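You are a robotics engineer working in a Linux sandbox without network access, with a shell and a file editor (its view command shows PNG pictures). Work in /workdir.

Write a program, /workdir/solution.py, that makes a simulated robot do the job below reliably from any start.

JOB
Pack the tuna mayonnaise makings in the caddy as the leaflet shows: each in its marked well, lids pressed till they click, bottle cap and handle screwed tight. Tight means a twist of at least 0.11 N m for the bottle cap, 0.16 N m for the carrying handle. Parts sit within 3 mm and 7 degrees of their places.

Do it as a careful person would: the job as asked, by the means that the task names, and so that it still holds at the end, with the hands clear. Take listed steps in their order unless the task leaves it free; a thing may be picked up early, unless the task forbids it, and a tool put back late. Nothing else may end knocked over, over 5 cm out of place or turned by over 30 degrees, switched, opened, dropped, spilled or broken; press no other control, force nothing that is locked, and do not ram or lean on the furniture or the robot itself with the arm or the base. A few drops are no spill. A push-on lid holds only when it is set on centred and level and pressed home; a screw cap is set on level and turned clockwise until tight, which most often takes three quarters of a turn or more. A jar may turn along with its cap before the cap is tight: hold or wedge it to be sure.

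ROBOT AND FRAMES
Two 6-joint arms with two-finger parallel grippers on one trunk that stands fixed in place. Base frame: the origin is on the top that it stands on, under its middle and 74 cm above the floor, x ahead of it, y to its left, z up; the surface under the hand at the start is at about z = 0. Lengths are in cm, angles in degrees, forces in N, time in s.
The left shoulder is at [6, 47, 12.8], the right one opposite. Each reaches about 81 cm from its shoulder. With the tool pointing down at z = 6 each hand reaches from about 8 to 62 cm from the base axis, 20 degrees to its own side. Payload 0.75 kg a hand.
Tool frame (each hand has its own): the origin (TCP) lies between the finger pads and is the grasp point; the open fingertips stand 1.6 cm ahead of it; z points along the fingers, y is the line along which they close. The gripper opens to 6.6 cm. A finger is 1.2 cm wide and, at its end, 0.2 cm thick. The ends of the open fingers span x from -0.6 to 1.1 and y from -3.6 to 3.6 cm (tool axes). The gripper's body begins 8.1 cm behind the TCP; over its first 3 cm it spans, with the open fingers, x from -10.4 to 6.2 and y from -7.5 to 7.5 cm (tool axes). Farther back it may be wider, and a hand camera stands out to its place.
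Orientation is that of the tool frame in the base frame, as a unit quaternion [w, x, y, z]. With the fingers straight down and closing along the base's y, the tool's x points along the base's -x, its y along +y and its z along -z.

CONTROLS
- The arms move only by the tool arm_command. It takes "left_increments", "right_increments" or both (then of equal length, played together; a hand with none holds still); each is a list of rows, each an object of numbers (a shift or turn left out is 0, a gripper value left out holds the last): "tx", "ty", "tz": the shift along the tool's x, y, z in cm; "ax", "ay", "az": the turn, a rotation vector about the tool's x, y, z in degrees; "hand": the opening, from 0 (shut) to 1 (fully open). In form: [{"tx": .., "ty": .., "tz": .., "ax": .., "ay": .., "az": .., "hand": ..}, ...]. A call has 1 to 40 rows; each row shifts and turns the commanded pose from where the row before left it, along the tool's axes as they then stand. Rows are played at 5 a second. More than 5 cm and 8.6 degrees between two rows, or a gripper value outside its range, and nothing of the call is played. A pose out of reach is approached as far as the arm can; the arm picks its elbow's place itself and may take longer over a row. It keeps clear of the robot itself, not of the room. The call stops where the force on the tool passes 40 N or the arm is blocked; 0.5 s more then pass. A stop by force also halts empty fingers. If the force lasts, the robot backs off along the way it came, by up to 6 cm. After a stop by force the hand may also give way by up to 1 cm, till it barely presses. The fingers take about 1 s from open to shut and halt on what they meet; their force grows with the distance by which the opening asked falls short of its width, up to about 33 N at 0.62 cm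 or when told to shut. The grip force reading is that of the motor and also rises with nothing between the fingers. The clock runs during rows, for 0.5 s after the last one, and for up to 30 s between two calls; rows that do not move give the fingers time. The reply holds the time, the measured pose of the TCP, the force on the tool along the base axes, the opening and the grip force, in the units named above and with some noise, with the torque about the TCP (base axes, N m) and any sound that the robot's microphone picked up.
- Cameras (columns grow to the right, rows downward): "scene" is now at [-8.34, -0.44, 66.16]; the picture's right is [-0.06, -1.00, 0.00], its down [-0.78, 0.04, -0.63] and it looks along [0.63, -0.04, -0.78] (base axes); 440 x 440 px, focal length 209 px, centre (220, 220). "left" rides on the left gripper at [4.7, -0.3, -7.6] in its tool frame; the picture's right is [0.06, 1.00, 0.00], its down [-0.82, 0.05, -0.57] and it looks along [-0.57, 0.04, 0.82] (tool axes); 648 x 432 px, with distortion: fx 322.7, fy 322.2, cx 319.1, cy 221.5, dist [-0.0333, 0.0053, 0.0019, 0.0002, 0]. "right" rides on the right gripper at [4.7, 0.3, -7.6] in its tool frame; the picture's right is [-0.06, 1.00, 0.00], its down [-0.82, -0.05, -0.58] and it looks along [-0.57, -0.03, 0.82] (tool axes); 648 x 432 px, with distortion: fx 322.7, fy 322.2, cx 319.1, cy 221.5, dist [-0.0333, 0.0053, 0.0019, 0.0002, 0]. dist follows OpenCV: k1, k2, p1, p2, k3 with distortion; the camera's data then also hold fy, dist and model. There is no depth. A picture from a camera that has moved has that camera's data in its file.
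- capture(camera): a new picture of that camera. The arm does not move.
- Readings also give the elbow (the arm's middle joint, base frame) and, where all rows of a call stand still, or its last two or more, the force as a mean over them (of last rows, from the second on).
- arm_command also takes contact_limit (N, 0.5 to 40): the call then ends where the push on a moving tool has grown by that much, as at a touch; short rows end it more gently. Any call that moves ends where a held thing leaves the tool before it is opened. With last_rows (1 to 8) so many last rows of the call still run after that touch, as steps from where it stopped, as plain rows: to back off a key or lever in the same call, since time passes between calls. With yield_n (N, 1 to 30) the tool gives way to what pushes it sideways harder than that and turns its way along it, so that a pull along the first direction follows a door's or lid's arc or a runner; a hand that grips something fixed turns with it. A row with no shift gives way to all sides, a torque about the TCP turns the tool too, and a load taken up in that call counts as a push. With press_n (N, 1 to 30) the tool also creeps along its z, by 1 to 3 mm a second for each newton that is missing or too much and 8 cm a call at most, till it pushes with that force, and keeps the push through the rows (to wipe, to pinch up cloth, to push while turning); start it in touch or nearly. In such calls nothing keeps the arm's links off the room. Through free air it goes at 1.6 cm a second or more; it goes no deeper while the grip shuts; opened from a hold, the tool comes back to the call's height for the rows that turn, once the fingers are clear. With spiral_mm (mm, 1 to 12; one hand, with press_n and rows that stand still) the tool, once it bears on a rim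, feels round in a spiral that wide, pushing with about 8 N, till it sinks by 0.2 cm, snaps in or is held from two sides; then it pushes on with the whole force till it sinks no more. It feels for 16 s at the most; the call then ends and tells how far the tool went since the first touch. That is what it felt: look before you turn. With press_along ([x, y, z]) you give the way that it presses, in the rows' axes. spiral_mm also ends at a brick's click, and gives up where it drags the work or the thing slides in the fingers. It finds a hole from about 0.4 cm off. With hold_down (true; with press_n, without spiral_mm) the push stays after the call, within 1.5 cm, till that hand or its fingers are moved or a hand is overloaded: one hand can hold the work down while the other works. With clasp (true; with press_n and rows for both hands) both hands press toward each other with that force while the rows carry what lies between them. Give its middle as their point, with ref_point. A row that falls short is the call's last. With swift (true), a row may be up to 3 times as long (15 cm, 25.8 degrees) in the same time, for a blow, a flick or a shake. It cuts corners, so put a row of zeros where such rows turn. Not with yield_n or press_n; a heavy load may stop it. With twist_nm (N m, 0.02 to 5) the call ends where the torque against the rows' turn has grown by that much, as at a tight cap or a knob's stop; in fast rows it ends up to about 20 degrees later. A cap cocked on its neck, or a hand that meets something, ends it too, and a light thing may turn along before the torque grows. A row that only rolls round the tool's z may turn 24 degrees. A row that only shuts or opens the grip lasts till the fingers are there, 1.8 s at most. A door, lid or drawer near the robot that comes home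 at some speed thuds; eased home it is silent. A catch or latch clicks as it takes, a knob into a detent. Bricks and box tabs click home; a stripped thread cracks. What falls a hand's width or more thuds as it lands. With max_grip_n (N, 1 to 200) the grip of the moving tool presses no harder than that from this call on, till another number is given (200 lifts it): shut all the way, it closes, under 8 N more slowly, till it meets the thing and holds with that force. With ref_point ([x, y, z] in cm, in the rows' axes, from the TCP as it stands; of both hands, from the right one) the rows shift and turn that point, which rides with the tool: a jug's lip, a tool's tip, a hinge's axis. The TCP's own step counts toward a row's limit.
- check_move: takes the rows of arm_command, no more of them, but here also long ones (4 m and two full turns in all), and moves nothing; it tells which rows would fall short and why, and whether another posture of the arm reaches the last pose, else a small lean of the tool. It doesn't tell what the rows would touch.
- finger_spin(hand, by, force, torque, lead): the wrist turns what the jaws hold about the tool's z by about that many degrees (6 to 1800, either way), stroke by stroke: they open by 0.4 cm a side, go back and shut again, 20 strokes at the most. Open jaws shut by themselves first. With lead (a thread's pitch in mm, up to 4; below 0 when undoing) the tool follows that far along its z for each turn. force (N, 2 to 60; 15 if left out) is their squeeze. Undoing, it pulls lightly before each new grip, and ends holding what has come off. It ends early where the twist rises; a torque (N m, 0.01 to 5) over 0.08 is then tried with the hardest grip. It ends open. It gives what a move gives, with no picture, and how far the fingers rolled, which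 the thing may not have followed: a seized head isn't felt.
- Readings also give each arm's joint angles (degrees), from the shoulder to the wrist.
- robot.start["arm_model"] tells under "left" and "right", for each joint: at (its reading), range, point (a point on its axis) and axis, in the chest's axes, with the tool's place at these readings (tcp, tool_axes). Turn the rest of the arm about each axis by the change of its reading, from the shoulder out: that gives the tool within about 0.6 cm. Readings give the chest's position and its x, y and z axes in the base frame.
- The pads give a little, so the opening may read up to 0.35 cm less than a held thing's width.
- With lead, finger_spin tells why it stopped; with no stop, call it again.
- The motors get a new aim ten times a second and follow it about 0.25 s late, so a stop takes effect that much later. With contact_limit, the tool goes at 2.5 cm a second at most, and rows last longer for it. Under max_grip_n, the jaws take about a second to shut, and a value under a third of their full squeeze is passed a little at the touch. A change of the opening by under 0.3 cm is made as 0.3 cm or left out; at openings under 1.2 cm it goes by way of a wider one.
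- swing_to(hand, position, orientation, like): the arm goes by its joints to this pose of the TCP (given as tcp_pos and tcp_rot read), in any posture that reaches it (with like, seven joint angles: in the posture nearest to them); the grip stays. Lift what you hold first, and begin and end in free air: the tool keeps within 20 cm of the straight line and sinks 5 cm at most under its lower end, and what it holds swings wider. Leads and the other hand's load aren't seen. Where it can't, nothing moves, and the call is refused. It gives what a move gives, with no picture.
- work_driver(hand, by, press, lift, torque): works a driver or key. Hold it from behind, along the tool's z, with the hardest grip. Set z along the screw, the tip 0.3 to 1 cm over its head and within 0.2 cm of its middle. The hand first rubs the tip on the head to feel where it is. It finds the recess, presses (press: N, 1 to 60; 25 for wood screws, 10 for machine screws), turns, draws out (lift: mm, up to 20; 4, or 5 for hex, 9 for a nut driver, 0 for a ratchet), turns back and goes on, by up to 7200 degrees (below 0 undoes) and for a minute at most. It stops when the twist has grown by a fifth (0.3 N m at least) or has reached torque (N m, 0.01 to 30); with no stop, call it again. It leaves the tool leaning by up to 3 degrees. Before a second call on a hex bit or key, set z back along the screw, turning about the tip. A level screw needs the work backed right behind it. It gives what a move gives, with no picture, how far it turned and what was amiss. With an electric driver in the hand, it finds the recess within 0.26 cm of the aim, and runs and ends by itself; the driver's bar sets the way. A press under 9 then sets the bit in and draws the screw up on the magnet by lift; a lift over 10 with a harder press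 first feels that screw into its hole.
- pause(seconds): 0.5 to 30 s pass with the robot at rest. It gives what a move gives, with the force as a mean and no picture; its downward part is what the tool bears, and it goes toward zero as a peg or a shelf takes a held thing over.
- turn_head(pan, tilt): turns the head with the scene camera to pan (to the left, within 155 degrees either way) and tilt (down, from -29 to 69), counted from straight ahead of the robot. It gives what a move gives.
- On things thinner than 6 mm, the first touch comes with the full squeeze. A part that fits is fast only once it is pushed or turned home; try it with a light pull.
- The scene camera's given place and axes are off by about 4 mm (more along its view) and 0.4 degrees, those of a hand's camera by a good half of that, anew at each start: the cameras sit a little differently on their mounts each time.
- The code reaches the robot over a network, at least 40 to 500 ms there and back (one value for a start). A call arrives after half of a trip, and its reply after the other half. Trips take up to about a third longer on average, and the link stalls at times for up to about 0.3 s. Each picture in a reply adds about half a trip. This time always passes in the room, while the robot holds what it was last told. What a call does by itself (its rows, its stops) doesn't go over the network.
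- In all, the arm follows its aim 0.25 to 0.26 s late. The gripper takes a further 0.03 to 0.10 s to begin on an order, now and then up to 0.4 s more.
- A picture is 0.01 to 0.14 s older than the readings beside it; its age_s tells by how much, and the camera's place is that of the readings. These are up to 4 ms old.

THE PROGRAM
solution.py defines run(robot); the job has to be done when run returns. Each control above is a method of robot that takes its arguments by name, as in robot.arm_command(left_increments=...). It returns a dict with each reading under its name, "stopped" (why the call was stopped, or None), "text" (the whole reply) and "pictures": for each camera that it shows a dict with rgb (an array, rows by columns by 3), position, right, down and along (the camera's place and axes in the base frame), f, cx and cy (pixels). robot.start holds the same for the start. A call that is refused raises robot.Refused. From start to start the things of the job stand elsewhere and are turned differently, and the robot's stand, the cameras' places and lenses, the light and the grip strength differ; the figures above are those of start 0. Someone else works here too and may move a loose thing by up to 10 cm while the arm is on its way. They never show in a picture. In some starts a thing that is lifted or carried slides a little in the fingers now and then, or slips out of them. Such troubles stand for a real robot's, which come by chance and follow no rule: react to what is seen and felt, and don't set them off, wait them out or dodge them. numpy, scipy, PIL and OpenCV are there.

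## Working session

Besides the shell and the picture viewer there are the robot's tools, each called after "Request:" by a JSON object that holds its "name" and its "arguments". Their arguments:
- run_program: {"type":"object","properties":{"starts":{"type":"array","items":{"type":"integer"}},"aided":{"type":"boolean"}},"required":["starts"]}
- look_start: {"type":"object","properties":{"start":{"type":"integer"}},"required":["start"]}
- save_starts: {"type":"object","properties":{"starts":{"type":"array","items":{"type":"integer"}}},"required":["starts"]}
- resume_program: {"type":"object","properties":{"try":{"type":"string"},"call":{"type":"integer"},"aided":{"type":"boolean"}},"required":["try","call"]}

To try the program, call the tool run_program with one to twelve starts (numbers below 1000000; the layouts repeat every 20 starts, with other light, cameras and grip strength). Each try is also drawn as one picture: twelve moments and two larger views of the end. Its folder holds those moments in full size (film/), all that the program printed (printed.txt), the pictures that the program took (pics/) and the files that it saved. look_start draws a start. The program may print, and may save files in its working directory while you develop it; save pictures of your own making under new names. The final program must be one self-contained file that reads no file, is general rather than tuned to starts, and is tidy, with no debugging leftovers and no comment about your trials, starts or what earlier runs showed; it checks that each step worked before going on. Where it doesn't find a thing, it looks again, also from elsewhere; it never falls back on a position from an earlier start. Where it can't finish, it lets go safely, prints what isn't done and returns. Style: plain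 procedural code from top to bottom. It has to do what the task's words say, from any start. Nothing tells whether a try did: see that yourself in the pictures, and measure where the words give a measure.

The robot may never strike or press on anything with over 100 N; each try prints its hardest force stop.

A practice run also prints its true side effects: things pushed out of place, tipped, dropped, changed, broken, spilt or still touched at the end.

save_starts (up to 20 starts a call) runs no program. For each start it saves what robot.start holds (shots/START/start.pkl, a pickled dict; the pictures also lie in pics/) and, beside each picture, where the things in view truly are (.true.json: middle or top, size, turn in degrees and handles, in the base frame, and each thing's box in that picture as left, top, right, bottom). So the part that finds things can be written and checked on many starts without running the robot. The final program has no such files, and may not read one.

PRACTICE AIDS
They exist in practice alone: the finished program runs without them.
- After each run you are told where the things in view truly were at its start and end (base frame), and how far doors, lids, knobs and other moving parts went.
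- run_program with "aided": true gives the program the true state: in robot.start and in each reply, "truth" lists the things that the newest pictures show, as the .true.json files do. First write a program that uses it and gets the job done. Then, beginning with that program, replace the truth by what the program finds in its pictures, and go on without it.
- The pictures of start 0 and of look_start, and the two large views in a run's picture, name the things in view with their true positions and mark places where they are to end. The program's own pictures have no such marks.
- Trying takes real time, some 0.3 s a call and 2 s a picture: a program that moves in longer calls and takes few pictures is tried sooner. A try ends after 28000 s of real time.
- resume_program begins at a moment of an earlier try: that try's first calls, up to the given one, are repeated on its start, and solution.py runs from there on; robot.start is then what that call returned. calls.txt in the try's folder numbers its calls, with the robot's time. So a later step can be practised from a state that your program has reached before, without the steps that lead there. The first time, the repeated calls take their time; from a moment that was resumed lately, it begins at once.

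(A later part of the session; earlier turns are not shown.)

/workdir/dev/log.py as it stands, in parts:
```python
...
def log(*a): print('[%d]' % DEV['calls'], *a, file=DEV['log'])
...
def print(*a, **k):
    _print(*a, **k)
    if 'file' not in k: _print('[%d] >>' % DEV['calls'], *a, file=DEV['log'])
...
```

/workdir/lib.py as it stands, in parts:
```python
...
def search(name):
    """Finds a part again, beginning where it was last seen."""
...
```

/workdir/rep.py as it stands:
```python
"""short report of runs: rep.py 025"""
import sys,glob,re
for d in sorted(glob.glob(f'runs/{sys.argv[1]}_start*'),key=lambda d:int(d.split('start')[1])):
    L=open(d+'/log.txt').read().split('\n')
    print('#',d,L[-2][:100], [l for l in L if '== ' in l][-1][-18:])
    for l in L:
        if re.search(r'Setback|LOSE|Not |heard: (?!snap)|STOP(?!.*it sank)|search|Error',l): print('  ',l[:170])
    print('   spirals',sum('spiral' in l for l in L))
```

Request:
{"name": "run_program", "arguments": {"starts": [140,141,142,143,144,145,146,147,148,149,150,151], "aided": true}}

```text
start 140: the program ran to its end; ended at 1410 s after 598 calls; force stops 0; side effects: none; picture: runs/040_start140/film.png
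truly, at the start (base frame, cm): red tomato pot middle [32.0, 16.0, 3.6], turned -90.0 degrees; yellow tuna pot middle [30.6, -39.3, 3.6], turned -165.0 degrees; green cucumber pot middle [35.1, 32.9, 3.6], turned 34.0 degrees; purple olive pot middle [29.5, -24.5, 3.6], turned 103.0 degrees; blue mayonnaise pot middle [40.0, 16.0, 3.6], turned -90.0 degrees; lemon juice bottle middle [58.0, 31.2, 2.1], turned -55.0 degrees; pot lid middle [40.0, -22.0, 1.8], turned -90.0 degrees; pot lid middle [41.9, -37.6, 1.8], turned 66.0 degrees; pot lid middle [44.3, 26.6, 1.8], turned 176.0 degrees; pot lid middle [48.2, 11.1, 1.8], turned -132.0 degrees; pot lid middle [42.2, -29.2, 1.8], turned -180.0 degrees; bottle cap middle [46.7, -17.8, 2.1], turned 120.0 degrees; carrying handle middle [47.8, -8.0, 2.3], turned -60.0 degrees; wooden caddy middle [31.7, -3.0, 3.4], turned -90.0 degrees; makings board middle [36.0, -3.0, 1.4], turned -90.0 degrees; caddy leaflet middle [63.0, -3.0, 13.3], turned -90.0 degrees
truly, at the end (base frame, cm): red tomato pot middle [29.6, 9.0, 4.8], turned -99.0 degrees; yellow tuna pot middle [29.6, 0.6, 4.8], turned -87.0 degrees; green cucumber pot middle [29.6, -7.8, 4.8], turned -16.0 degrees; purple olive pot middle [39.8, 9.2, 4.8], turned 122.0 degrees; blue mayonnaise pot middle [39.8, 0.7, 4.8], turned -111.0 degrees; lemon juice bottle middle [39.8, -7.9, 6.7], turned -93.0 degrees; pot lid middle [29.6, 9.0, 7.0], turned -78.0 degrees; pot lid middle [29.6, -7.8, 7.0], turned 96.0 degrees; pot lid middle [39.8, 9.2, 7.0], turned 147.0 degrees; pot lid middle [29.6, 0.6, 7.0], turned -162.0 degrees; pot lid middle [39.8, 0.7, 7.0], turned -161.0 degrees; bottle cap middle [39.8, -7.9, 10.5], turned 137.0 degrees; carrying handle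 middle [34.7, -3.6, 10.9], turned 132.0 degrees; small orange t-shirt middle [17.2, 71.8, 3.2], its own corners (two of the hem, then the upper outer ends) [[25.1, 72.3, 0.1], [17.9, 71.5, 0.1], [12.3, 81.7, 0.1], [22.7, 64.1, 0.1]], the middle of its top edge [8.8, 74.1, 0.5], 20% lying open
Setback: the right hand was stopped in row 5 (right hand): the held thing left the tool; the commanded pose is now the measured one.
Setback: the caddy is not where it was.
The caddy is packed.

start 141: the program ran to its end; ended at 1110 s after 562 calls; force stops 0; side effects: none; picture: runs/040_start141/film.png
truly, at the start (base frame, cm): red tomato pot middle [35.8, 34.0, 3.6], turned 33.0 degrees; yellow tuna pot middle [23.6, -21.8, 3.6], turned -69.0 degrees; green cucumber pot middle [49.4, 34.0, 3.6], turned -107.0 degrees; purple olive pot middle [29.8, -37.2, 3.6], turned -177.0 degrees; blue mayonnaise pot middle [38.4, 14.5, 3.6], turned -161.0 degrees; lemon juice bottle middle [54.1, 26.6, 4.3], turned 103.0 degrees; pot lid middle [48.8, -32.1, 1.8], turned 156.0 degrees; pot lid middle [38.8, -38.3, 1.8], turned 8.0 degrees; pot lid middle [42.2, 25.5, 1.8], turned -153.0 degrees; pot lid middle [47.9, 11.1, 1.8], turned 8.0 degrees; pot lid middle [36.4, -29.9, 1.8], turned -93.0 degrees; bottle cap middle [32.4, -21.4, 2.1], turned -26.0 degrees; carrying handle middle [47.4, 1.7, 2.4], turned -106.0 degrees; wooden caddy middle [31.8, -3.0, 3.4], turned -90.0 degrees; makings board middle [36.0, -3.0, 1.4], turned -90.0 degrees; caddy leaflet middle [63.0, -3.0, 13.3], turned -90.0 degrees
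truly, at the end (base frame, cm): red tomato pot middle [27.5, 5.5, 4.8], turned -8.0 degrees; yellow tuna pot middle [27.5, -3.1, 4.8], turned -71.0 degrees; green cucumber pot middle [27.6, -11.6, 4.8], turned -157.0 degrees; purple olive pot middle [37.8, 5.5, 4.8], turned -7.0 degrees; blue mayonnaise pot middle [37.8, -3.0, 4.8], turned -170.0 degrees; lemon juice bottle middle [37.7, -11.6, 6.7], turned -3.0 degrees; pot lid middle [37.8, -3.0, 7.0], turned -174.0 degrees; pot lid middle [27.5, -3.1, 7.0], turned 57.0 degrees; pot lid middle [37.8, 5.5, 7.0], turned -173.0 degrees; pot lid middle [27.5, 5.5, 7.0], turned -12.0 degrees; pot lid middle [27.6, -11.6, 7.0], turned -64.0 degrees; bottle cap middle [37.7, -11.6, 10.5], turned 25.0 degrees; carrying handle middle [32.6, -7.3, 10.9], turned 68.0 degrees; small orange t-shirt middle [17.2, 71.8, 3.2], its own corners (two of the hem, then the upper outer ends) [[25.1, 72.3, 0.1], [17.9, 71.5, 0.1], [12.2, 81.7, 0.1], [22.6, 64.1, 0.1]], the middle of its top edge [8.8, 74.1, 0.5], 20% lying open; wooden caddy middle [31.8, -3.0, 3.4], turned -90.0 degrees
Setback: the mayonnaise is not where it was.
The caddy is packed.

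start 142: the program ran to its end; ended at 1108 s after 586 calls; force stops 0; side effects: none; picture: runs/040_start142/film.png
truly, at the start (base frame, cm): red tomato pot middle [32.4, 14.6, 3.6], turned 8.0 degrees; yellow tuna pot middle [45.4, -25.6, 3.6], turned -40.0 degrees; green cucumber pot middle [38.7, 33.4, 3.6], turned -77.0 degrees; purple olive pot middle [48.3, -38.3, 3.6], turned 129.0 degrees; blue mayonnaise pot middle [46.9, 13.0, 3.6], turned 162.0 degrees; lemon juice bottle middle [46.3, 28.5, 5.5], turned 168.0 degrees; pot lid middle [22.5, -33.9, 1.8], turned -95.0 degrees; pot lid middle [34.6, -30.6, 1.8], turned -161.0 degrees; pot lid middle [34.4, 22.7, 1.8], turned -179.0 degrees; pot lid middle [46.7, 1.5, 1.8], turned 127.0 degrees; pot lid middle [22.1, -20.9, 1.8], turned 115.0 degrees; bottle cap middle [30.8, -38.3, 2.1], turned -138.0 degrees; carrying handle middle [47.8, 20.3, 2.4], turned -92.0 degrees; wooden caddy middle [31.7, -3.0, 3.4], turned -90.0 degrees; makings board middle [36.0, -3.0, 1.4], turned -90.0 degrees; caddy leaflet middle [63.0, -3.0, 13.3], turned -90.0 degrees
truly, at the end (base frame, cm): red tomato pot middle [27.8, 5.2, 4.8], turned -3.0 degrees; yellow tuna pot middle [27.7, -3.1, 4.8], turned -2.0 degrees; green cucumber pot middle [27.6, -11.6, 4.8], turned -129.0 degrees; purple olive pot middle [38.0, 5.2, 4.8], turned 177.0 degrees; blue mayonnaise pot middle [37.8, -3.5, 4.8], turned 141.0 degrees; lemon juice bottle middle [37.8, -11.9, 6.7], turned -3.0 degrees; pot lid middle [27.8, 5.2, 7.0], turned -66.0 degrees; pot lid middle [27.6, -11.6, 7.0], turned -133.0 degrees; pot lid middle [38.0, 5.2, 7.0], turned 169.0 degrees; pot lid middle [27.7, -3.1, 7.0], turned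 104.0 degrees; pot lid middle [37.8, -3.5, 7.0], turned 53.0 degrees; bottle cap middle [37.8, -11.9, 10.5], turned -108.0 degrees; carrying handle middle [32.7, -7.5, 10.9], turned 44.0 degrees; small orange t-shirt middle [17.2, 71.8, 3.2], its own corners (two of the hem, then the upper outer ends) [[25.1, 72.3, 0.1], [17.9, 71.5, 0.1], [12.3, 81.7, 0.1], [22.7, 64.1, 0.1]], the middle of its top edge [8.8, 74.1, 0.5], 20% lying open; wooden caddy middle [31.9, -3.3, 3.4], turned -91.0 degrees
Setback: the tuna is not where it was.
The caddy is packed.

start 143: the program ran to its end; ended at 1083 s after 565 calls; force stops 0; side effects: none; picture: runs/040_start143/film.png
truly, at the start (base frame, cm): red tomato pot middle [32.0, 16.0, 3.6], turned -90.0 degrees; yellow tuna pot middle [28.0, -21.3, 3.6], turned 0.0 degrees; green cucumber pot middle [37.5, 33.7, 3.6], turned 63.0 degrees; purple olive pot middle [32.5, -39.5, 3.6], turned -148.0 degrees; blue mayonnaise pot middle [48.9, 31.2, 3.6], turned -92.0 degrees; lemon juice bottle middle [46.7, 3.6, 5.5], turned -61.0 degrees; pot lid middle [40.0, -22.0, 1.8], turned -90.0 degrees; pot lid middle [42.3, -37.4, 1.8], turned -113.0 degrees; pot lid middle [34.9, 23.7, 1.8], turned 159.0 degrees; pot lid middle [53.3, 23.0, 1.2], turned 99.0 degrees; pot lid middle [33.7, -30.8, 1.8], turned 1.0 degrees; bottle cap middle [49.0, -39.7, 2.1], turned -178.0 degrees; carrying handle middle [46.0, -8.8, 2.5], turned 8.0 degrees; wooden caddy middle [31.7, -3.0, 3.4], turned -90.0 degrees; makings board middle [36.0, -3.0, 1.4], turned -90.0 degrees; caddy leaflet middle [62.6, -5.8, 13.3], turned -91.0 degrees
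truly, at the end (base frame, cm): red tomato pot middle [27.5, 5.5, 4.8], turned -98.0 degrees; yellow tuna pot middle [27.6, -3.2, 4.8], turned 13.0 degrees; green cucumber pot middle [27.5, -11.6, 4.8], turned 13.0 degrees; purple olive pot middle [37.8, 5.3, 4.8], turned -108.0 degrees; blue mayonnaise pot middle [37.8, -3.2, 4.8], turned -133.0 degrees; lemon juice bottle middle [37.7, -11.7, 6.7], turned -2.0 degrees; pot lid middle [37.8, -3.2, 7.0], turned -93.0 degrees; pot lid middle [27.6, -3.2, 7.0], turned -132.0 degrees; pot lid middle [37.8, 5.3, 7.0], turned 141.0 degrees; pot lid middle [27.5, 5.5, 7.0], turned 61.0 degrees; pot lid middle [27.5, -11.6, 7.0], turned 81.0 degrees; bottle cap middle [37.7, -11.7, 10.5], turned -135.0 degrees; carrying handle middle [32.6, -7.4, 10.9], turned 56.0 degrees; small orange t-shirt middle [17.2, 71.8, 3.2], its own corners (two of the hem, then the upper outer ends) [[25.1, 72.3, 0.1], [17.9, 71.5, 0.1], [12.3, 81.7, 0.1], [22.7, 64.1, 0.1]], the middle of its top edge [8.8, 74.1, 0.5], 20% lying open
Setback: the fingers did not shut on the handle as they should.
Setback: the fingers did not shut on the handle as they should.
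The caddy is packed.

start 144: the program ran to its end; ended at 1163 s after 556 calls; force stops 0; side effects: none; picture: runs/040_start144/film.png
truly, at the start (base frame, cm): red tomato pot middle [28.2, 17.8, 3.6], turned 96.0 degrees; yellow tuna pot middle [26.2, -23.8, 3.6], turned 162.0 degrees; green cucumber pot middle [31.7, 31.4, 3.6], turned 141.0 degrees; purple olive pot middle [26.6, -33.7, 3.6], turned -5.0 degrees; blue mayonnaise pot middle [35.5, 18.0, 3.6], turned -170.0 degrees; lemon juice bottle middle [46.9, 28.9, 5.5], turned 71.0 degrees; pot lid middle [39.9, -39.9, 1.8], turned 122.0 degrees; pot lid middle [49.5, -34.7, 1.8], turned -110.0 degrees; pot lid middle [40.0, 25.0, 1.8], turned -90.0 degrees; pot lid middle [56.0, 24.6, 0.6], turned 104.0 degrees; pot lid middle [48.7, -20.6, 1.8], turned -77.0 degrees; bottle cap middle [37.8, -24.3, 2.1], turned -174.0 degrees; carrying handle middle [46.4, -0.4, 2.5], turned 112.0 degrees; wooden caddy middle [31.8, -3.0, 3.4], turned -90.0 degrees; makings board middle [36.0, -3.0, 1.4], turned -90.0 degrees; caddy leaflet middle [63.0, -3.0, 13.3], turned -90.0 degrees
truly, at the end (base frame, cm): red tomato pot middle [27.6, 5.4, 4.8], turned 86.0 degrees; yellow tuna pot middle [27.5, -3.0, 4.8], turned 172.0 degrees; green cucumber pot middle [27.4, -11.6, 4.8], turned 100.0 degrees; purple olive pot middle [37.7, 5.3, 4.8], turned -106.0 degrees; blue mayonnaise pot middle [37.7, -3.2, 4.8], turned 168.0 degrees; lemon juice bottle middle [37.6, -11.7, 6.7], turned -93.0 degrees; pot lid middle [27.4, -11.6, 7.0], turned 171.0 degrees; pot lid middle [37.7, -3.2, 7.0], turned -80.0 degrees; pot lid middle [37.7, 5.3, 7.0], turned -19.0 degrees; pot lid middle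 [27.5, -3.0, 7.0], turned -79.0 degrees; pot lid middle [27.6, 5.4, 7.0], turned -37.0 degrees; bottle cap middle [37.6, -11.7, 10.5], turned -170.0 degrees; carrying handle middle [32.5, -7.4, 10.9], turned 67.0 degrees; small orange t-shirt middle [17.2, 71.8, 3.2], its own corners (two of the hem, then the upper outer ends) [[25.1, 72.3, 0.1], [17.9, 71.5, 0.1], [12.2, 81.7, 0.1], [22.6, 64.1, 0.1]], the middle of its top edge [8.8, 74.1, 0.5], 20% lying open; wooden caddy middle [31.7, -3.1, 3.4], turned -91.0 degrees
The caddy is packed.

start 145: the program ran to its end; ended at 1101 s after 545 calls; force stops 0; side effects: none; picture: runs/040_start145/film.png
truly, at the start (base frame, cm): red tomato pot middle [29.7, 17.1, 3.6], turned -33.0 degrees; yellow tuna pot middle [22.8, -25.5, 3.6], turned 25.0 degrees; green cucumber pot middle [31.3, 29.9, 3.6], turned -15.0 degrees; purple olive pot middle [27.7, -33.5, 3.6], turned 47.0 degrees; blue mayonnaise pot middle [46.8, -10.2, 3.6], turned 121.0 degrees; lemon juice bottle middle [47.5, 20.0, 5.5], turned -90.0 degrees; pot lid middle [50.5, -33.8, 1.8], turned -174.0 degrees; pot lid middle [40.0, -27.0, 1.8], turned 114.0 degrees; pot lid middle [40.0, 20.0, 1.8], turned -90.0 degrees; pot lid middle [55.2, 20.2, 0.6], turned -42.0 degrees; pot lid middle [30.6, -44.4, 1.8], turned -52.0 degrees; bottle cap middle [49.5, -20.2, 2.1], turned -41.0 degrees; carrying handle middle [46.5, 4.5, 2.5], turned -78.0 degrees; wooden caddy middle [31.7, -8.0, 3.4], turned -90.0 degrees; makings board middle [36.0, -8.0, 1.4], turned -90.0 degrees; caddy leaflet middle [63.0, -8.0, 13.3], turned -90.0 degrees
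truly, at the end (base frame, cm): red tomato pot middle [27.5, 0.5, 4.8], turned -53.0 degrees; yellow tuna pot middle [27.4, -8.1, 4.8], turned 35.0 degrees; green cucumber pot middle [27.4, -16.7, 4.8], turned 79.0 degrees; purple olive pot middle [37.8, 0.4, 4.8], turned 66.0 degrees; blue mayonnaise pot middle [37.8, -8.1, 4.8], turned 131.0 degrees; lemon juice bottle middle [37.6, -16.6, 6.7], turned 88.0 degrees; pot lid middle [27.5, 0.5, 7.0], turned -174.0 degrees; pot lid middle [27.4, -16.7, 7.0], turned 115.0 degrees; pot lid middle [37.8, 0.4, 7.0], turned -132.0 degrees; pot lid middle [27.4, -8.1, 7.0], turned 18.0 degrees; pot lid middle [37.8, -8.1, 7.0], turned -11.0 degrees; bottle cap middle [37.6, -16.6, 10.5], turned -49.0 degrees; carrying handle middle [32.6, -12.4, 10.9], turned 29.0 degrees; small orange t-shirt middle [17.2, 66.8, 3.2], its own corners (two of the hem, then the upper outer ends) [[25.1, 67.3, 0.1], [17.9, 66.5, 0.1], [12.3, 76.7, 0.1], [22.7, 59.1, 0.1]], the middle of its top edge [8.8, 69.1, 0.5], 20% lying open; wooden caddy middle [31.7, -8.1, 3.4], turned -90.0 degrees; makings board middle [36.0, -8.0, 1.4], turned -90.0 degrees
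The caddy is packed.

start 146: the program ran to its end; ended at 1078 s after 567 calls; force stops 0; side effects: none; picture: runs/040_start146/film.png
truly, at the start (base frame, cm): red tomato pot middle [31.6, 18.2, 3.6], turned 84.0 degrees; yellow tuna pot middle [24.5, -31.3, 3.6], turned -71.0 degrees; green cucumber pot middle [45.2, 34.2, 3.6], turned -39.0 degrees; purple olive pot middle [36.8, -39.9, 3.6], turned -44.0 degrees; blue mayonnaise pot middle [33.1, 30.8, 3.6], turned -84.0 degrees; lemon juice bottle middle [49.1, 2.2, 5.5], turned -88.0 degrees; pot lid middle [48.6, -39.3, 1.8], turned 131.0 degrees; pot lid middle [28.0, -22.6, 1.8], turned 120.0 degrees; pot lid middle [40.0, 25.0, 1.8], turned -90.0 degrees; pot lid middle [55.9, 27.5, 0.6], turned -32.0 degrees; pot lid middle [45.4, -30.1, 1.8], turned -63.0 degrees; bottle cap middle [35.8, -29.2, 2.1], turned 169.0 degrees; carrying handle middle [45.3, -7.9, 2.5], turned -110.0 degrees; wooden caddy middle [31.7, -3.0, 3.4], turned -90.0 degrees; makings board middle [36.0, -3.0, 1.4], turned -90.0 degrees; caddy leaflet middle [63.0, -3.0, 13.3], turned -90.0 degrees
truly, at the end (base frame, cm): red tomato pot middle [27.5, 5.7, 4.8], turned 70.0 degrees; yellow tuna pot middle [27.3, -3.0, 4.8], turned -43.0 degrees; green cucumber pot middle [27.1, -11.3, 4.8], turned -91.0 degrees; purple olive pot middle [37.7, 5.3, 4.8], turned 2.0 degrees; blue mayonnaise pot middle [37.5, -3.2, 4.8], turned -117.0 degrees; lemon juice bottle middle [37.3, -11.7, 6.7], turned -95.0 degrees; pot lid middle [27.1, -11.3, 7.0], turned 180.0 degrees; pot lid middle [37.5, -3.2, 7.0], turned 138.0 degrees; pot lid middle [27.5, 5.7, 7.0], turned -122.0 degrees; pot lid middle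 [37.7, 5.3, 7.0], turned -114.0 degrees; pot lid middle [27.3, -3.0, 7.0], turned -25.0 degrees; bottle cap middle [37.3, -11.7, 10.5], turned -177.0 degrees; carrying handle middle [32.3, -7.3, 10.9], turned 110.0 degrees; small orange t-shirt middle [17.2, 71.8, 3.2], its own corners (two of the hem, then the upper outer ends) [[25.1, 72.3, 0.1], [17.9, 71.5, 0.1], [12.3, 81.7, 0.1], [22.7, 64.1, 0.1]], the middle of its top edge [8.8, 74.1, 0.5], 20% lying open; wooden caddy middle [31.5, -3.0, 3.4], turned -91.0 degrees
The caddy is packed.

start 147: the program ran to its end; ended at 1023 s after 529 calls; force stops 0; side effects: none; picture: runs/040_start147/film.png
truly, at the start (base frame, cm): red tomato pot middle [32.0, 16.0, 3.6], turned -90.0 degrees; yellow tuna pot middle [26.0, -22.0, 3.6], turned 18.0 degrees; green cucumber pot middle [28.3, 24.1, 3.6], turned 87.0 degrees; purple olive pot middle [42.6, -38.7, 3.6], turned 95.0 degrees; blue mayonnaise pot middle [37.2, 25.5, 3.6], turned -86.0 degrees; lemon juice bottle middle [54.6, 26.6, 4.3], turned 123.0 degrees; pot lid middle [23.5, -31.7, 1.8], turned 100.0 degrees; pot lid middle [51.3, -33.2, 1.7], turned -157.0 degrees; pot lid middle [45.2, 27.7, 1.8], turned -133.0 degrees; pot lid middle [47.7, -3.0, 1.8], turned -114.0 degrees; pot lid middle [36.6, -26.4, 1.8], turned -116.0 degrees; bottle cap middle [30.0, -32.1, 2.1], turned 3.0 degrees; carrying handle middle [47.1, -11.8, 2.5], turned 50.0 degrees; wooden caddy middle [31.8, -3.0, 3.4], turned -90.0 degrees; makings board middle [36.0, -3.0, 1.4], turned -90.0 degrees; caddy leaflet middle [63.2, -3.6, 13.3], turned -90.0 degrees
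truly, at the end (base frame, cm): red tomato pot middle [27.5, 5.8, 4.8], turned -101.0 degrees; yellow tuna pot middle [27.2, -2.7, 4.8], turned 27.0 degrees; green cucumber pot middle [27.0, -11.2, 4.8], turned 66.0 degrees; purple olive pot middle [37.8, 5.4, 4.8], turned 143.0 degrees; blue mayonnaise pot middle [37.4, -3.1, 4.8], turned -119.0 degrees; lemon juice bottle middle [37.2, -11.5, 6.7], turned 85.0 degrees; pot lid middle [37.4, -3.1, 7.0], turned 108.0 degrees; pot lid middle [27.5, 5.8, 7.0], turned -100.0 degrees; pot lid middle [37.8, 5.4, 7.0], turned -155.0 degrees; pot lid middle [27.2, -2.7, 7.0], turned -86.0 degrees; pot lid middle [27.0, -11.2, 7.0], turned -88.0 degrees; bottle cap middle [37.2, -11.5, 10.5], turned 17.0 degrees; carrying handle middle [32.2, -7.1, 10.9], turned 49.0 degrees; small orange t-shirt middle [17.2, 71.8, 3.2], its own corners (two of the hem, then the upper outer ends) [[25.1, 72.3, 0.1], [17.9, 71.5, 0.1], [12.2, 81.7, 0.1], [22.6, 64.1, 0.1]], the middle of its top edge [8.8, 74.1, 0.5], 20% lying open
The caddy is packed.

start 148: the program ran to its end; ended at 1085 s after 566 calls; force stops 0; side effects: none; picture: runs/040_start148/film.png
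truly, at the start (base frame, cm): red tomato pot middle [32.1, 31.4, 3.6], turned -178.0 degrees; yellow tuna pot middle [28.8, -24.5, 3.6], turned -123.0 degrees; green cucumber pot middle [29.6, 15.4, 3.6], turned -44.0 degrees; purple olive pot middle [23.7, -33.4, 3.6], turned 130.0 degrees; blue mayonnaise pot middle [48.0, 26.7, 3.6], turned 127.0 degrees; lemon juice bottle middle [39.6, 27.0, 5.5], turned -59.0 degrees; pot lid middle [40.0, -22.0, 1.8], turned -90.0 degrees; pot lid middle [38.9, -34.0, 1.8], turned 29.0 degrees; pot lid middle [47.1, 8.3, 1.8], turned 16.0 degrees; pot lid middle [44.3, 18.9, 1.8], turned 173.0 degrees; pot lid middle [47.8, -22.0, 1.8], turned -90.0 degrees; bottle cap middle [50.3, -33.1, 2.1], turned 88.0 degrees; carrying handle middle [48.4, -6.1, 2.4], turned 22.0 degrees; wooden caddy middle [31.8, -3.0, 3.4], turned -90.0 degrees; makings board middle [36.0, -3.0, 1.4], turned -90.0 degrees; caddy leaflet middle [63.0, -3.0, 13.3], turned -90.0 degrees
truly, at the end (base frame, cm): red tomato pot middle [27.5, 5.5, 4.8], turned 151.0 degrees; yellow tuna pot middle [27.5, -2.9, 4.8], turned -104.0 degrees; green cucumber pot middle [27.5, -11.5, 4.8], turned -64.0 degrees; purple olive pot middle [37.8, 5.5, 4.8], turned -80.0 degrees; blue mayonnaise pot middle [37.7, -2.9, 4.8], turned 97.0 degrees; lemon juice bottle middle [37.7, -11.5, 6.7], turned -3.0 degrees; pot lid middle [37.7, -2.9, 7.0], turned -91.0 degrees; pot lid middle [27.5, 5.5, 7.0], turned 79.0 degrees; pot lid middle [27.5, -2.9, 7.0], turned -34.0 degrees; pot lid middle [37.8, 5.5, 7.0], turned 164.0 degrees; pot lid middle [27.5, -11.5, 7.0], turned -60.0 degrees; bottle cap middle [37.7, -11.5, 10.5], turned 120.0 degrees; carrying handle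 middle [32.6, -7.2, 10.9], turned 59.0 degrees; small orange t-shirt middle [17.2, 71.8, 3.2], its own corners (two of the hem, then the upper outer ends) [[25.1, 72.3, 0.1], [17.9, 71.5, 0.1], [12.2, 81.7, 0.1], [22.6, 64.1, 0.1]], the middle of its top edge [8.8, 74.1, 0.5], 20% lying open; wooden caddy middle [31.8, -3.0, 3.4], turned -90.0 degrees
Setback: the cap is not where it was.
The caddy is packed.

start 149: the program ran to its end; ended at 1039 s after 574 calls; force stops 0; side effects: none; picture: runs/040_start149/film.png
truly, at the start (base frame, cm): red tomato pot middle [49.8, 33.2, 3.6], turned 71.0 degrees; yellow tuna pot middle [35.0, -33.1, 3.6], turned -78.0 degrees; green cucumber pot middle [37.4, 34.1, 3.6], turned 130.0 degrees; purple olive pot middle [22.2, -28.1, 3.6], turned -46.0 degrees; blue mayonnaise pot middle [33.9, 14.5, 3.6], turned -105.0 degrees; lemon juice bottle middle [47.6, 17.7, 5.5], turned 31.0 degrees; pot lid middle [45.3, -32.7, 1.8], turned 174.0 degrees; pot lid middle [25.0, -37.7, 1.8], turned 170.0 degrees; pot lid middle [47.6, -0.2, 1.8], turned 164.0 degrees; pot lid middle [48.6, 10.5, 1.8], turned -178.0 degrees; pot lid middle [47.8, -22.0, 1.8], turned -90.0 degrees; bottle cap middle [47.4, -39.2, 2.1], turned -3.0 degrees; carrying handle middle [48.6, -9.3, 2.4], turned -76.0 degrees; wooden caddy middle [31.7, -3.0, 3.4], turned -90.0 degrees; makings board middle [36.0, -3.0, 1.4], turned -90.0 degrees; caddy leaflet middle [63.0, -3.0, 13.3], turned -90.0 degrees
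truly, at the end (base frame, cm): red tomato pot middle [27.7, 5.4, 4.8], turned 30.0 degrees; yellow tuna pot middle [27.7, -3.1, 4.8], turned -48.0 degrees; green cucumber pot middle [27.7, -11.6, 4.8], turned 82.0 degrees; purple olive pot middle [38.0, 5.4, 4.8], turned -166.0 degrees; blue mayonnaise pot middle [38.0, -3.0, 4.8], turned -116.0 degrees; lemon juice bottle middle [37.9, -11.6, 6.7], turned -2.0 degrees; pot lid middle [27.7, -11.6, 7.0], turned -176.0 degrees; pot lid middle [27.7, 5.4, 7.0], turned -150.0 degrees; pot lid middle [27.7, -3.1, 7.0], turned 173.0 degrees; pot lid middle [38.0, 5.4, 7.0], turned -176.0 degrees; pot lid middle [38.0, -3.0, 7.0], turned -72.0 degrees; bottle cap middle [37.9, -11.6, 10.5], turned 35.0 degrees; carrying handle middle [32.8, -7.3, 10.9], turned 56.0 degrees; small orange t-shirt middle [17.2, 71.8, 3.2], its own corners (two of the hem, then the upper outer ends) [[25.1, 72.3, 0.1], [17.9, 71.5, 0.1], [12.3, 81.7, 0.1], [22.7, 64.1, 0.1]], the middle of its top edge [8.8, 74.1, 0.5], 20% lying open
The caddy is packed.

start 150: the program ran to its end; ended at 1141 s after 556 calls; force stops 0; side effects: none; picture: runs/040_start150/film.png
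truly, at the start (base frame, cm): red tomato pot middle [30.0, 15.8, 3.6], turned 93.0 degrees; yellow tuna pot middle [47.4, -16.3, 3.6], turned 179.0 degrees; green cucumber pot middle [32.0, 25.0, 3.6], turned -90.0 degrees; purple olive pot middle [50.2, -37.2, 3.6], turned 73.0 degrees; blue mayonnaise pot middle [41.4, 18.0, 3.6], turned 20.0 degrees; lemon juice bottle middle [54.0, 28.5, 4.3], turned 64.0 degrees; pot lid middle [24.9, -21.6, 1.8], turned -165.0 degrees; pot lid middle [23.7, -36.0, 1.8], turned 163.0 degrees; pot lid middle [45.8, 31.7, 1.8], turned -115.0 degrees; pot lid middle [47.3, 7.3, 1.8], turned -153.0 degrees; pot lid middle [37.2, -40.2, 1.8], turned 144.0 degrees; bottle cap middle [39.6, -30.6, 2.1], turned 59.0 degrees; carrying handle middle [48.2, 15.3, 2.5], turned 115.0 degrees; wooden caddy middle [31.8, -3.0, 3.4], turned -90.0 degrees; makings board middle [36.0, -3.0, 1.4], turned -90.0 degrees; caddy leaflet middle [63.0, -3.0, 13.3], turned -90.0 degrees
truly, at the end (base frame, cm): red tomato pot middle [27.7, 5.4, 4.8], turned 83.0 degrees; yellow tuna pot middle [27.6, -3.1, 4.8], turned -163.0 degrees; green cucumber pot middle [27.5, -11.5, 4.8], turned -119.0 degrees; purple olive pot middle [37.8, 5.4, 4.8], turned 122.0 degrees; blue mayonnaise pot middle [37.8, -3.2, 4.8], turned -2.0 degrees; lemon juice bottle middle [37.6, -11.7, 6.7], turned 87.0 degrees; pot lid middle [27.5, -11.5, 7.0], turned -166.0 degrees; pot lid middle [37.8, -3.2, 7.0], turned -178.0 degrees; pot lid middle [37.8, 5.4, 7.0], turned -155.0 degrees; pot lid middle [27.6, -3.1, 7.0], turned 105.0 degrees; pot lid middle [27.7, 5.4, 7.0], turned -157.0 degrees; bottle cap middle [37.6, -11.7, 10.5], turned 78.0 degrees; carrying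 handle middle [32.6, -7.4, 10.9], turned 105.0 degrees; wooden caddy middle [31.8, -3.1, 3.4], turned -91.0 degrees
The caddy is packed.

start 151: the program ran to its end; ended at 1111 s after 547 calls; force stops 0; side effects: none; picture: runs/040_start151/film.png
truly, at the start (base frame, cm): red tomato pot middle [32.0, 16.0, 3.6], turned -90.0 degrees; yellow tuna pot middle [26.8, -20.0, 3.6], turned -81.0 degrees; green cucumber pot middle [34.3, 34.0, 3.6], turned -21.0 degrees; purple olive pot middle [33.1, -29.8, 3.6], turned 34.0 degrees; blue mayonnaise pot middle [55.0, 25.9, 2.4], turned 110.0 degrees; lemon juice bottle middle [48.0, 28.5, 5.5], turned 83.0 degrees; pot lid middle [43.7, -23.8, 1.8], turned -157.0 degrees; pot lid middle [36.8, -38.1, 1.8], turned 88.0 degrees; pot lid middle [33.3, 23.3, 1.8], turned -177.0 degrees; pot lid middle [45.8, 14.2, 1.8], turned -93.0 degrees; pot lid middle [24.2, -37.3, 1.8], turned 108.0 degrees; bottle cap middle [43.0, -41.0, 2.1], turned 93.0 degrees; carrying handle middle [46.0, 2.6, 2.5], turned -87.0 degrees; wooden caddy middle [31.8, -3.0, 3.4], turned -90.0 degrees; makings board middle [36.0, -3.0, 1.4], turned -90.0 degrees; caddy leaflet middle [63.0, -3.0, 13.3], turned -90.0 degrees
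truly, at the end (base frame, cm): red tomato pot middle [27.5, 5.4, 4.8], turned -100.0 degrees; yellow tuna pot middle [27.5, -3.0, 4.8], turned -82.0 degrees; green cucumber pot middle [27.5, -11.5, 4.8], turned -71.0 degrees; purple olive pot middle [37.8, 5.4, 4.8], turned 52.0 degrees; blue mayonnaise pot middle [37.7, -3.1, 4.8], turned 39.0 degrees; lemon juice bottle middle [37.7, -11.5, 6.7], turned -93.0 degrees; pot lid middle [27.5, -11.5, 7.0], turned -129.0 degrees; pot lid middle [37.7, -3.1, 7.0], turned 118.0 degrees; pot lid middle [37.8, 5.4, 7.0], turned 173.0 degrees; pot lid middle [27.5, 5.4, 7.0], turned -73.0 degrees; pot lid middle [27.5, -3.0, 7.0], turned 137.0 degrees; bottle cap middle [37.7, -11.5, 10.5], turned 131.0 degrees; carrying handle middle [32.6, -7.3, 10.9], turned 67.0 degrees; small orange t-shirt middle [17.2, 71.8, 3.2], its own corners (two of the hem, then the upper outer ends) [[25.1, 72.3, 0.1], [17.9, 71.5, 0.1], [12.2, 81.7, 0.1], [22.6, 64.1, 0.1]], the middle of its top edge [8.8, 74.1, 0.5], 20% lying open
Setback: the olive is not where it was.
The caddy is packed.
```

```bash
cd /workdir; grep -n -B14 -A32 "left the tool; the" runs/040_start140/log.txt | cut -c1-150 | sed -n 1,62p; echo; grep -n -A45 "== screw_on handle" runs/040_start143/log.txt | cut -c1-150
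```

```text
65-[142] grip 52/0.73/0.00 cucumber true [34.7, 33.2, 6.3] t0 | err [-0.01  0.01 -0.03] tilt 0.9
66-[144] grip 43/0.81/0.00 cucumber true [28.1, -11.2, 10.4] t1 | err [0.02 0.   0.02] tilt 1.6
67-[144] caddy 78/0.99/0.00 [-0.   -0.02  0.02 -0.   -0.   -0.  ]
68-[146] grip 30/0.91/0.00 cucumber true [27.6, -11.6, 6.2] t1 | err [-0.01  0.06 -0.03] tilt 1.0
69-[154] lower 1.35 True [-0.03  0.02  1.02]
70-[156] press 3  [-0.4, 1.0, 5.2] [-4.18 -8.51  2.7 ]
71-[159] caddy 85/0.97/0.00 [-0.02  0.    0.01  0.01  0.01  0.08]
72-[159] inspect 47/0.85/0.00 cucumber true [27.6, -11.6, 4.8] t0 | err [-0.07  0.09 -0.01] tilt 1.7 beside 0.06 above -0.02 lean 1.7
73-[159] == pack_in_well tuna cpu 47 t 383
74-[159] pick right tuna lean 0
75-[163] look 72/0.71/0.71 tuna true [30.6, -39.3, 3.6] t0 | err [-0.21 -0.11  0.04] tilt 0.3
76-[166] look 63/0.61/0.61 tuna true [30.6, -39.3, 3.6] t0 | err [-0.22 -0.06 -0.04] tilt 0.4
77-[170] squeeze 4.71 [-1.2, 0.7, -0.6] 13.3
78-[170] closed 4.71 q [ 16.6  -8.8 134.8   2.3  52.9  -1.3]
79:[171] STOP arm_command stopped in row 5 (right hand): the held thing left the tool; the commanded pose is now the measured one
80:[171] >> Setback: the right hand was stopped in row 5 (right hand): the held thing left the tool; the commanded pose is now the measured one.
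81-[171] -- regroup
82-[172] LOSE 63/0.61/0.61 tuna true [30.6, -39.3, 3.6] t0 | err [-0.38 -0.08  3.18] tilt 0.5
83-[174] search tuna
84-[180] identify tuna 2 0.79 [ 30.04 -39.67   3.35]
85-[180] locate tuna 2 0.70 (array([ 30.09, -39.62,   3.21]), 0)
86-[180] found tuna true [30.4, -39.2, 3.6] t0 | err [-0.2  -0.2  -0.39] tilt 0.5
87-[180] pick right tuna lean 0
88-[183] look 60/0.61/0.61 tuna true [30.4, -39.2, 3.6] t0 | err [-0.16 -0.12 -0.25] tilt 0.3
89-[186] look 61/0.59/0.59 tuna true [30.4, -39.2, 3.6] t0 | err [-0.18 -0.05 -0.25] tilt 0.2
90-[188] squeeze 4.71 [0.8, 0.0, 3.4] 12.2
91-[188] closed 4.71 q [ 16.1  -9.3 135.4   2.9  52.6  37.7]
92-[190] grip 54/0.73/0.00 tuna true [30.3, -39.2, 6.6] t0 | err [-0.17 -0.08 -0.26] tilt 0.6
93-[190] reversed False
94-[192] grip 36/0.75/0.00 tuna true [27.9, -3.2, 10.9] t2 | err [ 0.03 -0.06 -0.11] tilt 1.3
95-[192] caddy 137/0.92/0.00 [-0.    0.01 -0.    0.02  0.02  0.02]
96-[194] grip 27/0.79/0.00 tuna true [27.6, -3.0, 7.3] t1 | err [-0.04 -0.04 -0.03] tilt 0.8
97-[196] lower 1.35 True [-0.08 -0.05  1.02]
98-[198] press 3  [2.7, 4.2, 3.8] [-4.16  0.08  2.8 ]
99-[201] caddy 173/0.92/0.00 [ 0.   -0.01  0.02  0.04  0.01  0.03]
100-[201] inspect 31/0.74/0.00 tuna true [27.5, -3.1, 4.8] t0 | err [-0.07 -0.09 -0.03] tilt 0.1 beside 0.19 above -0.04 lean 0.1
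101-[201] == pack_in_well tomato cpu 58 t 486
102-[201] pick left tomato lean 0
103-[205] look 83/0.85/0.85 tomato true [32.0, 16.0, 3.6] t0 | err [-0.03  0.04  0.12] tilt 0.1
104-[208] look 70/0.67/0.67 tomato true [32.0, 16.0, 3.6] t0 | err [-0.04  0.04 -0.11] tilt 0.2
105-[210] squeeze 4.71 [1.7, -1.1, 4.3] 13.0
106-[210] closed 4.71 q [ 51.5  16.8 101.7  -2.9  61.    2.1]
107-[212] grip 63/0.86/0.00 tomato true [31.7, 16.2, 6.4] t1 | err [-0.    0.07 -0.1 ] tilt 1.2
108-[214] grip 29/0.63/0.00 tomato true [27.6, 5.6, 11.5] t1 | err [-0.03  0.01 -0.11] tilt 0.2
109-[214] caddy 153/0.93/0.00 [-0.02 -0.    0.02  0.02 -0.    0.01]
110-[216] grip 22/0.65/0.00 tomato true [27.7, 5.3, 7.9] t1 | err [ 0.    0.07 -0.13] tilt 0.4
111-[222] lower 1.35 True [-0.07 -0.04  1.02]
112-[224] press 3  [-0.1, 0.4, 5.1] [-4.11  8.27  2.53]

218:[438] == screw_on handle stud cpu 70 t 774
219-[438] pick right handle lean 90
220-[441] look 92/0.85/0.85 handle true [46.0, -8.8, 2.5] t86 | err [-0.07 -0.04 -0.01] tilt 85.8
221-[444] look 76/0.70/0.70 handle true [46.0, -8.8, 2.5] t86 | err [-0.11  0.1  -0.17] tilt 86.3
222-[449] squeeze 2.31 [5.5, 5.4, 18.7] 33.1
223-[449] >> Setback: the fingers did not shut on the handle as they should.
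224-[449] -- regroup
225-[452] pick right handle lean 90
226-[455] look 73/0.81/0.81 handle true [46.0, -8.8, 2.5] t86 | err [-0.09 -0.23 -0.12] tilt 86.8
227-[459] look 58/0.64/0.64 handle true [46.0, -8.8, 2.5] t86 | err [-0.16 -0.4   0.01] tilt 88.6
228-[464] squeeze 2.34 [-3.8, -5.1, 3.6] 33.0
229-[464] >> Setback: the fingers did not shut on the handle as they should.
230-[464] -- regroup
231-[468] pick right handle lean 90
232-[471] look 71/0.79/0.79 handle true [46.0, -8.8, 2.5] t86 | err [ 0.1  -0.13 -0.05] tilt 87.7
233-[474] look 64/0.77/0.76 handle true [46.0, -8.8, 2.5] t86 | err [ 0.1  -0.1  -0.06] tilt 87.3
234-[478] squeeze 1.58 [-5.5, -5.6, 0.4] 33.0
235-[478] closed 1.58 q [ 47.4  59.4  30.1  -6.3  94.2 -40.9]
236-[480] grip 48/0.74/0.00 handle true [46.1, -8.7, 4.9] t86 | err [-0.    0.05 -0.26] tilt 87.3
237-[480] -- put_down right
238-[482] grip 44/0.70/0.00 handle true [14.8, -0.6, 4.5] t85 | err [-0.04  0.56 -0.23] tilt 86.4
239-[486] look 74/0.84/0.84 handle true [14.8, -0.7, 1.3] t86 | err [-0.02  0.49 -0.07] tilt 87.5
240-[486] pick left handle lean 90
241-[490] look 105/0.99/0.99 handle true [14.8, -0.7, 1.3] t86 | err [-0.05  0.    0.1 ] tilt 87.1
242-[493] look 81/0.87/0.87 handle true [14.8, -0.7, 1.3] t86 | err [-0.08 -0.08  0.08] tilt 87.8
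243-[498] squeeze 1.29 [1.3, -3.7, -0.6] 32.7
244-[498] closed 1.29 q [ 79.4  31.7  84.2   3.8  58.8 -12. ]
245-[500] grip 33/0.89/0.00 handle true [14.8, -0.4, 4.6] t90 | err [-0.04  0.04  0.12] tilt 90.7
246-[500] -- hand_over handle
247-[505] passing 64/0.72/0.00 tilt 1
248-[510] squeeze 3.0 [1.5, 5.7, 2.0] 32.7
249-[510] closed 3.0 q [79.8 30.2 58.5 -3.8 94.5 -0.2]
250-[511] -- end_hand_over
251-[516] grip 63/0.88/0.00 handle true [29.4, -42.8, 18.4] t2 | err [-0.55 -0.15 -0.08] tilt 1.8
252-[518] grip 54/0.75/0.00 handle true [32.8, -7.3, 16.2] t1 | err [ 0.04 -0.17 -0.05] tilt 1.2
253-[518] caddy 80/0.57/0.00 [ 0.06 -0.12 -0.04  0.01  0.01 -0.03]
254-[520] grip 67/0.93/0.00 handle true [32.5, -7.1, 13.1] t0 | err [ 0.01 -0.16 -0.13] tilt 0.2
255-[526] lower 0.30 True [-0.1  -0.05  0.06]
256-[527] press 5  [-0.7, -0.2, 4.6] [ 0.67 -4.36 13.5 ]
257-[529] roll 152 False [-0.07, -0.08, 0.1] [ 0.72 -4.17 13.45]
258-[535] roll 299 False [0.05, 0.14, 0.09] [ 0.79 -4.05 13.33]
259-[540] roll 298 False [0.06, 0.08, 0.11] [ 0.75 -4.22 13.07]
260-[547] roll 298 False [0.1, 0.0, 0.1] [ 0.71 -4.22 13.14]
261-[551] roll 299 False [0.05, 0.03, 0.12] [ 0.71 -4.22 13.09]
262-[556] roll 86 True [0.1, -0.06, -0.35] [ 0.81 -4.49 13.18]
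263-[561] roll 2 True [-0.12, 0.05, -0.28] [ 0.85 -4.26 12.88]
```

```bash
cd /workdir && grep -n -B8 -A16 "caddy is not where" runs/040_start140/log.txt | cut -c1-150; python3 rep.py 040 | grep -v spirals | cut -c1-140; grep -h "roll .* True" runs/040_start*/log.txt | awk '{print $3}' | tr '\n' ' '
```

```text
267-[538] roll 142 False [-0.04, -0.03, 0.12] [ 0.72 -4.37 13.89]
268-[545] roll 299 False [0.02, 0.21, 0.11] [ 0.81 -4.22 13.66]
269-[550] roll 299 False [0.02, 0.07, 0.14] [ 0.69 -4.31 13.85]
270-[554] roll 298 False [0.07, 0.13, 0.08] [ 0.66 -4.3  13.81]
271-[560] roll 299 False [0.12, 0.12, 0.15] [ 0.9  -3.87 13.8 ]
272-[564] roll 94 True [-0.09, 0.02, -0.3] [ 0.93 -4.31 13.63]
273-[570] roll 29 False [-0.03, -0.07, 0.25] [ 0.63 -4.29 13.76]
274-[571] roll 234 True [-0.09, 0.01, -0.07] [-0.59 -3.1  14.07]
275:[581] >> Setback: the caddy is not where it was.
276-[581] -- regroup
277-[582] -- refind_caddy
278-[584] -- return_to handle
279-[589] roll 10 True [-0.01, 0.0, -0.27] [ 0.9  -4.21 13.49]
280-[594] roll 2 True [-0.01, -0.09, -0.31] [ 0.93 -4.21 13.6 ]
281-[597] caddy 108/0.74/0.00 [ 2.13  3.62  0.03 -0.02  0.   -0.27]
282-[597] inspect 53/0.62/0.00 handle true [34.7, -3.6, 10.9] t0 | err [ 0.11 -0.03  0.02] tilt 0.3 beside 0.07 above -0.01 lean 0.3
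283-[597] == clear_away cpu 96 t 1400
284-[598] >> The caddy is packed.
# runs/040_start140 [598] >> The caddy is packed. away cpu 96 t 1400
   [171] STOP arm_command stopped in row 5 (right hand): the held thing left the tool; the commanded pose is now the measured one
   [171] >> Setback: the right hand was stopped in row 5 (right hand): the held thing left the tool; the commanded pose is now the measured 
   [172] LOSE 63/0.61/0.61 tuna true [30.6, -39.3, 3.6] t0 | err [-0.38 -0.08  3.18] tilt 0.5
   [174] search tuna
   [581] >> Setback: the caddy is not where it was.
# runs/040_start141 [562] >> The caddy is packed. away cpu 82 t 1101
   [70] LOSE - mayonnaise true [32.0, 20.2, 3.6] t0 | err [ 6.25 -5.63  0.12] tilt 0.1
   [70] >> Setback: the mayonnaise is not where it was.
   [73] search mayonnaise
# runs/040_start142 [586] >> The caddy is packed. away cpu 97 t 1100
   [169] LOSE - tuna true [40.6, -30.3, 3.6] t0 | err [ 4.66  4.54 -0.23] tilt 0.7
   [169] >> Setback: the tuna is not where it was.
   [172] search tuna
# runs/040_start143 [565] >> The caddy is packed. way cpu 101 t 1074
   [449] >> Setback: the fingers did not shut on the handle as they should.
   [464] >> Setback: the fingers did not shut on the handle as they should.
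# runs/040_start144 [556] >> The caddy is packed. away cpu 71 t 1154
# runs/040_start145 [545] >> The caddy is packed. away cpu 76 t 1092
# runs/040_start146 [567] >> The caddy is packed. away cpu 82 t 1069
# runs/040_start147 [529] >> The caddy is packed. away cpu 84 t 1015
# runs/040_start148 [566] >> The caddy is packed. away cpu 79 t 1076
   [416] LOSE - cap true [41.5, -34.9, 2.1] t0 | err [ 9.01  1.92 -0.01] tilt 0.2
   [416] >> Setback: the cap is not where it was.
   [419] search cap
# runs/040_start149 [574] >> The caddy is packed. away cpu 81 t 1030
# runs/040_start150 [556] >> The caddy is packed. away cpu 76 t 1132
# runs/040_start151 [547] >> The caddy is packed. away cpu 90 t 1103
   [62] search handle
   [100] LOSE 13/0.12/0.05 olive true [34.1, -23.9, 3.6] t0 | err [-1.16 -5.85 -0.01] tilt 0.5
   [100] >> Setback: the olive is not where it was.
   [103] search olive
284 5 94 234 10 2 271 6 80 2 267 3 95 12 264 4 86 2 272 2 92 9 272 3 94 1 266 7 86 2 273 3 90 2 271 4 85 1 276 2 88 1 272 4 91 10 262 9 82 2 
```

```bash
cd /workdir && cat > rolls.py <<'E'
import glob,re,sys
import numpy as np
free={'cap':[],'handle':[]}
for f in sorted(glob.glob('runs/0[34]*_start*/log.txt')):
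    cur=None; seq={}
    for l in open(f):
        m=re.search(r'== screw_on (\w+)',l)
        if m: cur=m.group(1); seq[cur]=[]
        m=re.search(r'roll (-?\d+) (True|False) \[(.*?)\] \[(.*?)\]',l)
        if m and cur:
            M=[float(x) for x in m.group(3).split(',')]; p=[float(x) for x in m.group(4).split()]
            seq[cur].append((int(m.group(1)),m.group(2)=='True',M[2],p))
    for k,s in seq.items():
        if not s: continue
        free[k]+=[x[2] for x in s if not x[1] and x[0]>100]
        stops=[i for i,x in enumerate(s) if x[1]]
        if len(stops)!=2 or stops[1]!=stops[0]+1:
            print(f[5:-8],k,' '.join('%d%s(%.2f)'%(x[0],'T' if x[1] else '',x[2]) for x in s))
        else: free.setdefault(k+'sum',[]).append(sum(x[0] for x in s[:-1])); free.setdefault(k+'conf',[]).append(s[-1][0])
for k,v in free.items(): print(k,len(v),np.percentile(v,[0,5,50,95,99,100]))
E
python3 rolls.py
```

```text
036_start109 handle 153(0.07) 298(0.09) 300(0.07) 298(0.07) 298(0.10) 85T(-0.30) 21T(-0.12) 3T(-0.31) 2T(-0.30)
040_start140 handle 142(0.12) 299(0.11) 299(0.14) 298(0.08) 299(0.15) 94T(-0.30) 29(0.25) 234T(-0.07) 10T(-0.27) 2T(-0.31)
cap 115 [0.02   0.047  0.08   0.12   0.1386 0.19  ]
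handle 255 [0.03 0.05 0.09 0.12 0.14 0.15]
capsum 57 [677.  712.6 721.  731.  734.  734. ]
capconf 57 [ 2.  2.  4.  9. 10. 10.]
handlesum 49 [1425.   1429.   1433.   1443.8  1447.08 1449.  ]
handleconf 49 [ 1.    1.    2.    9.6  11.04 12.  ]
```

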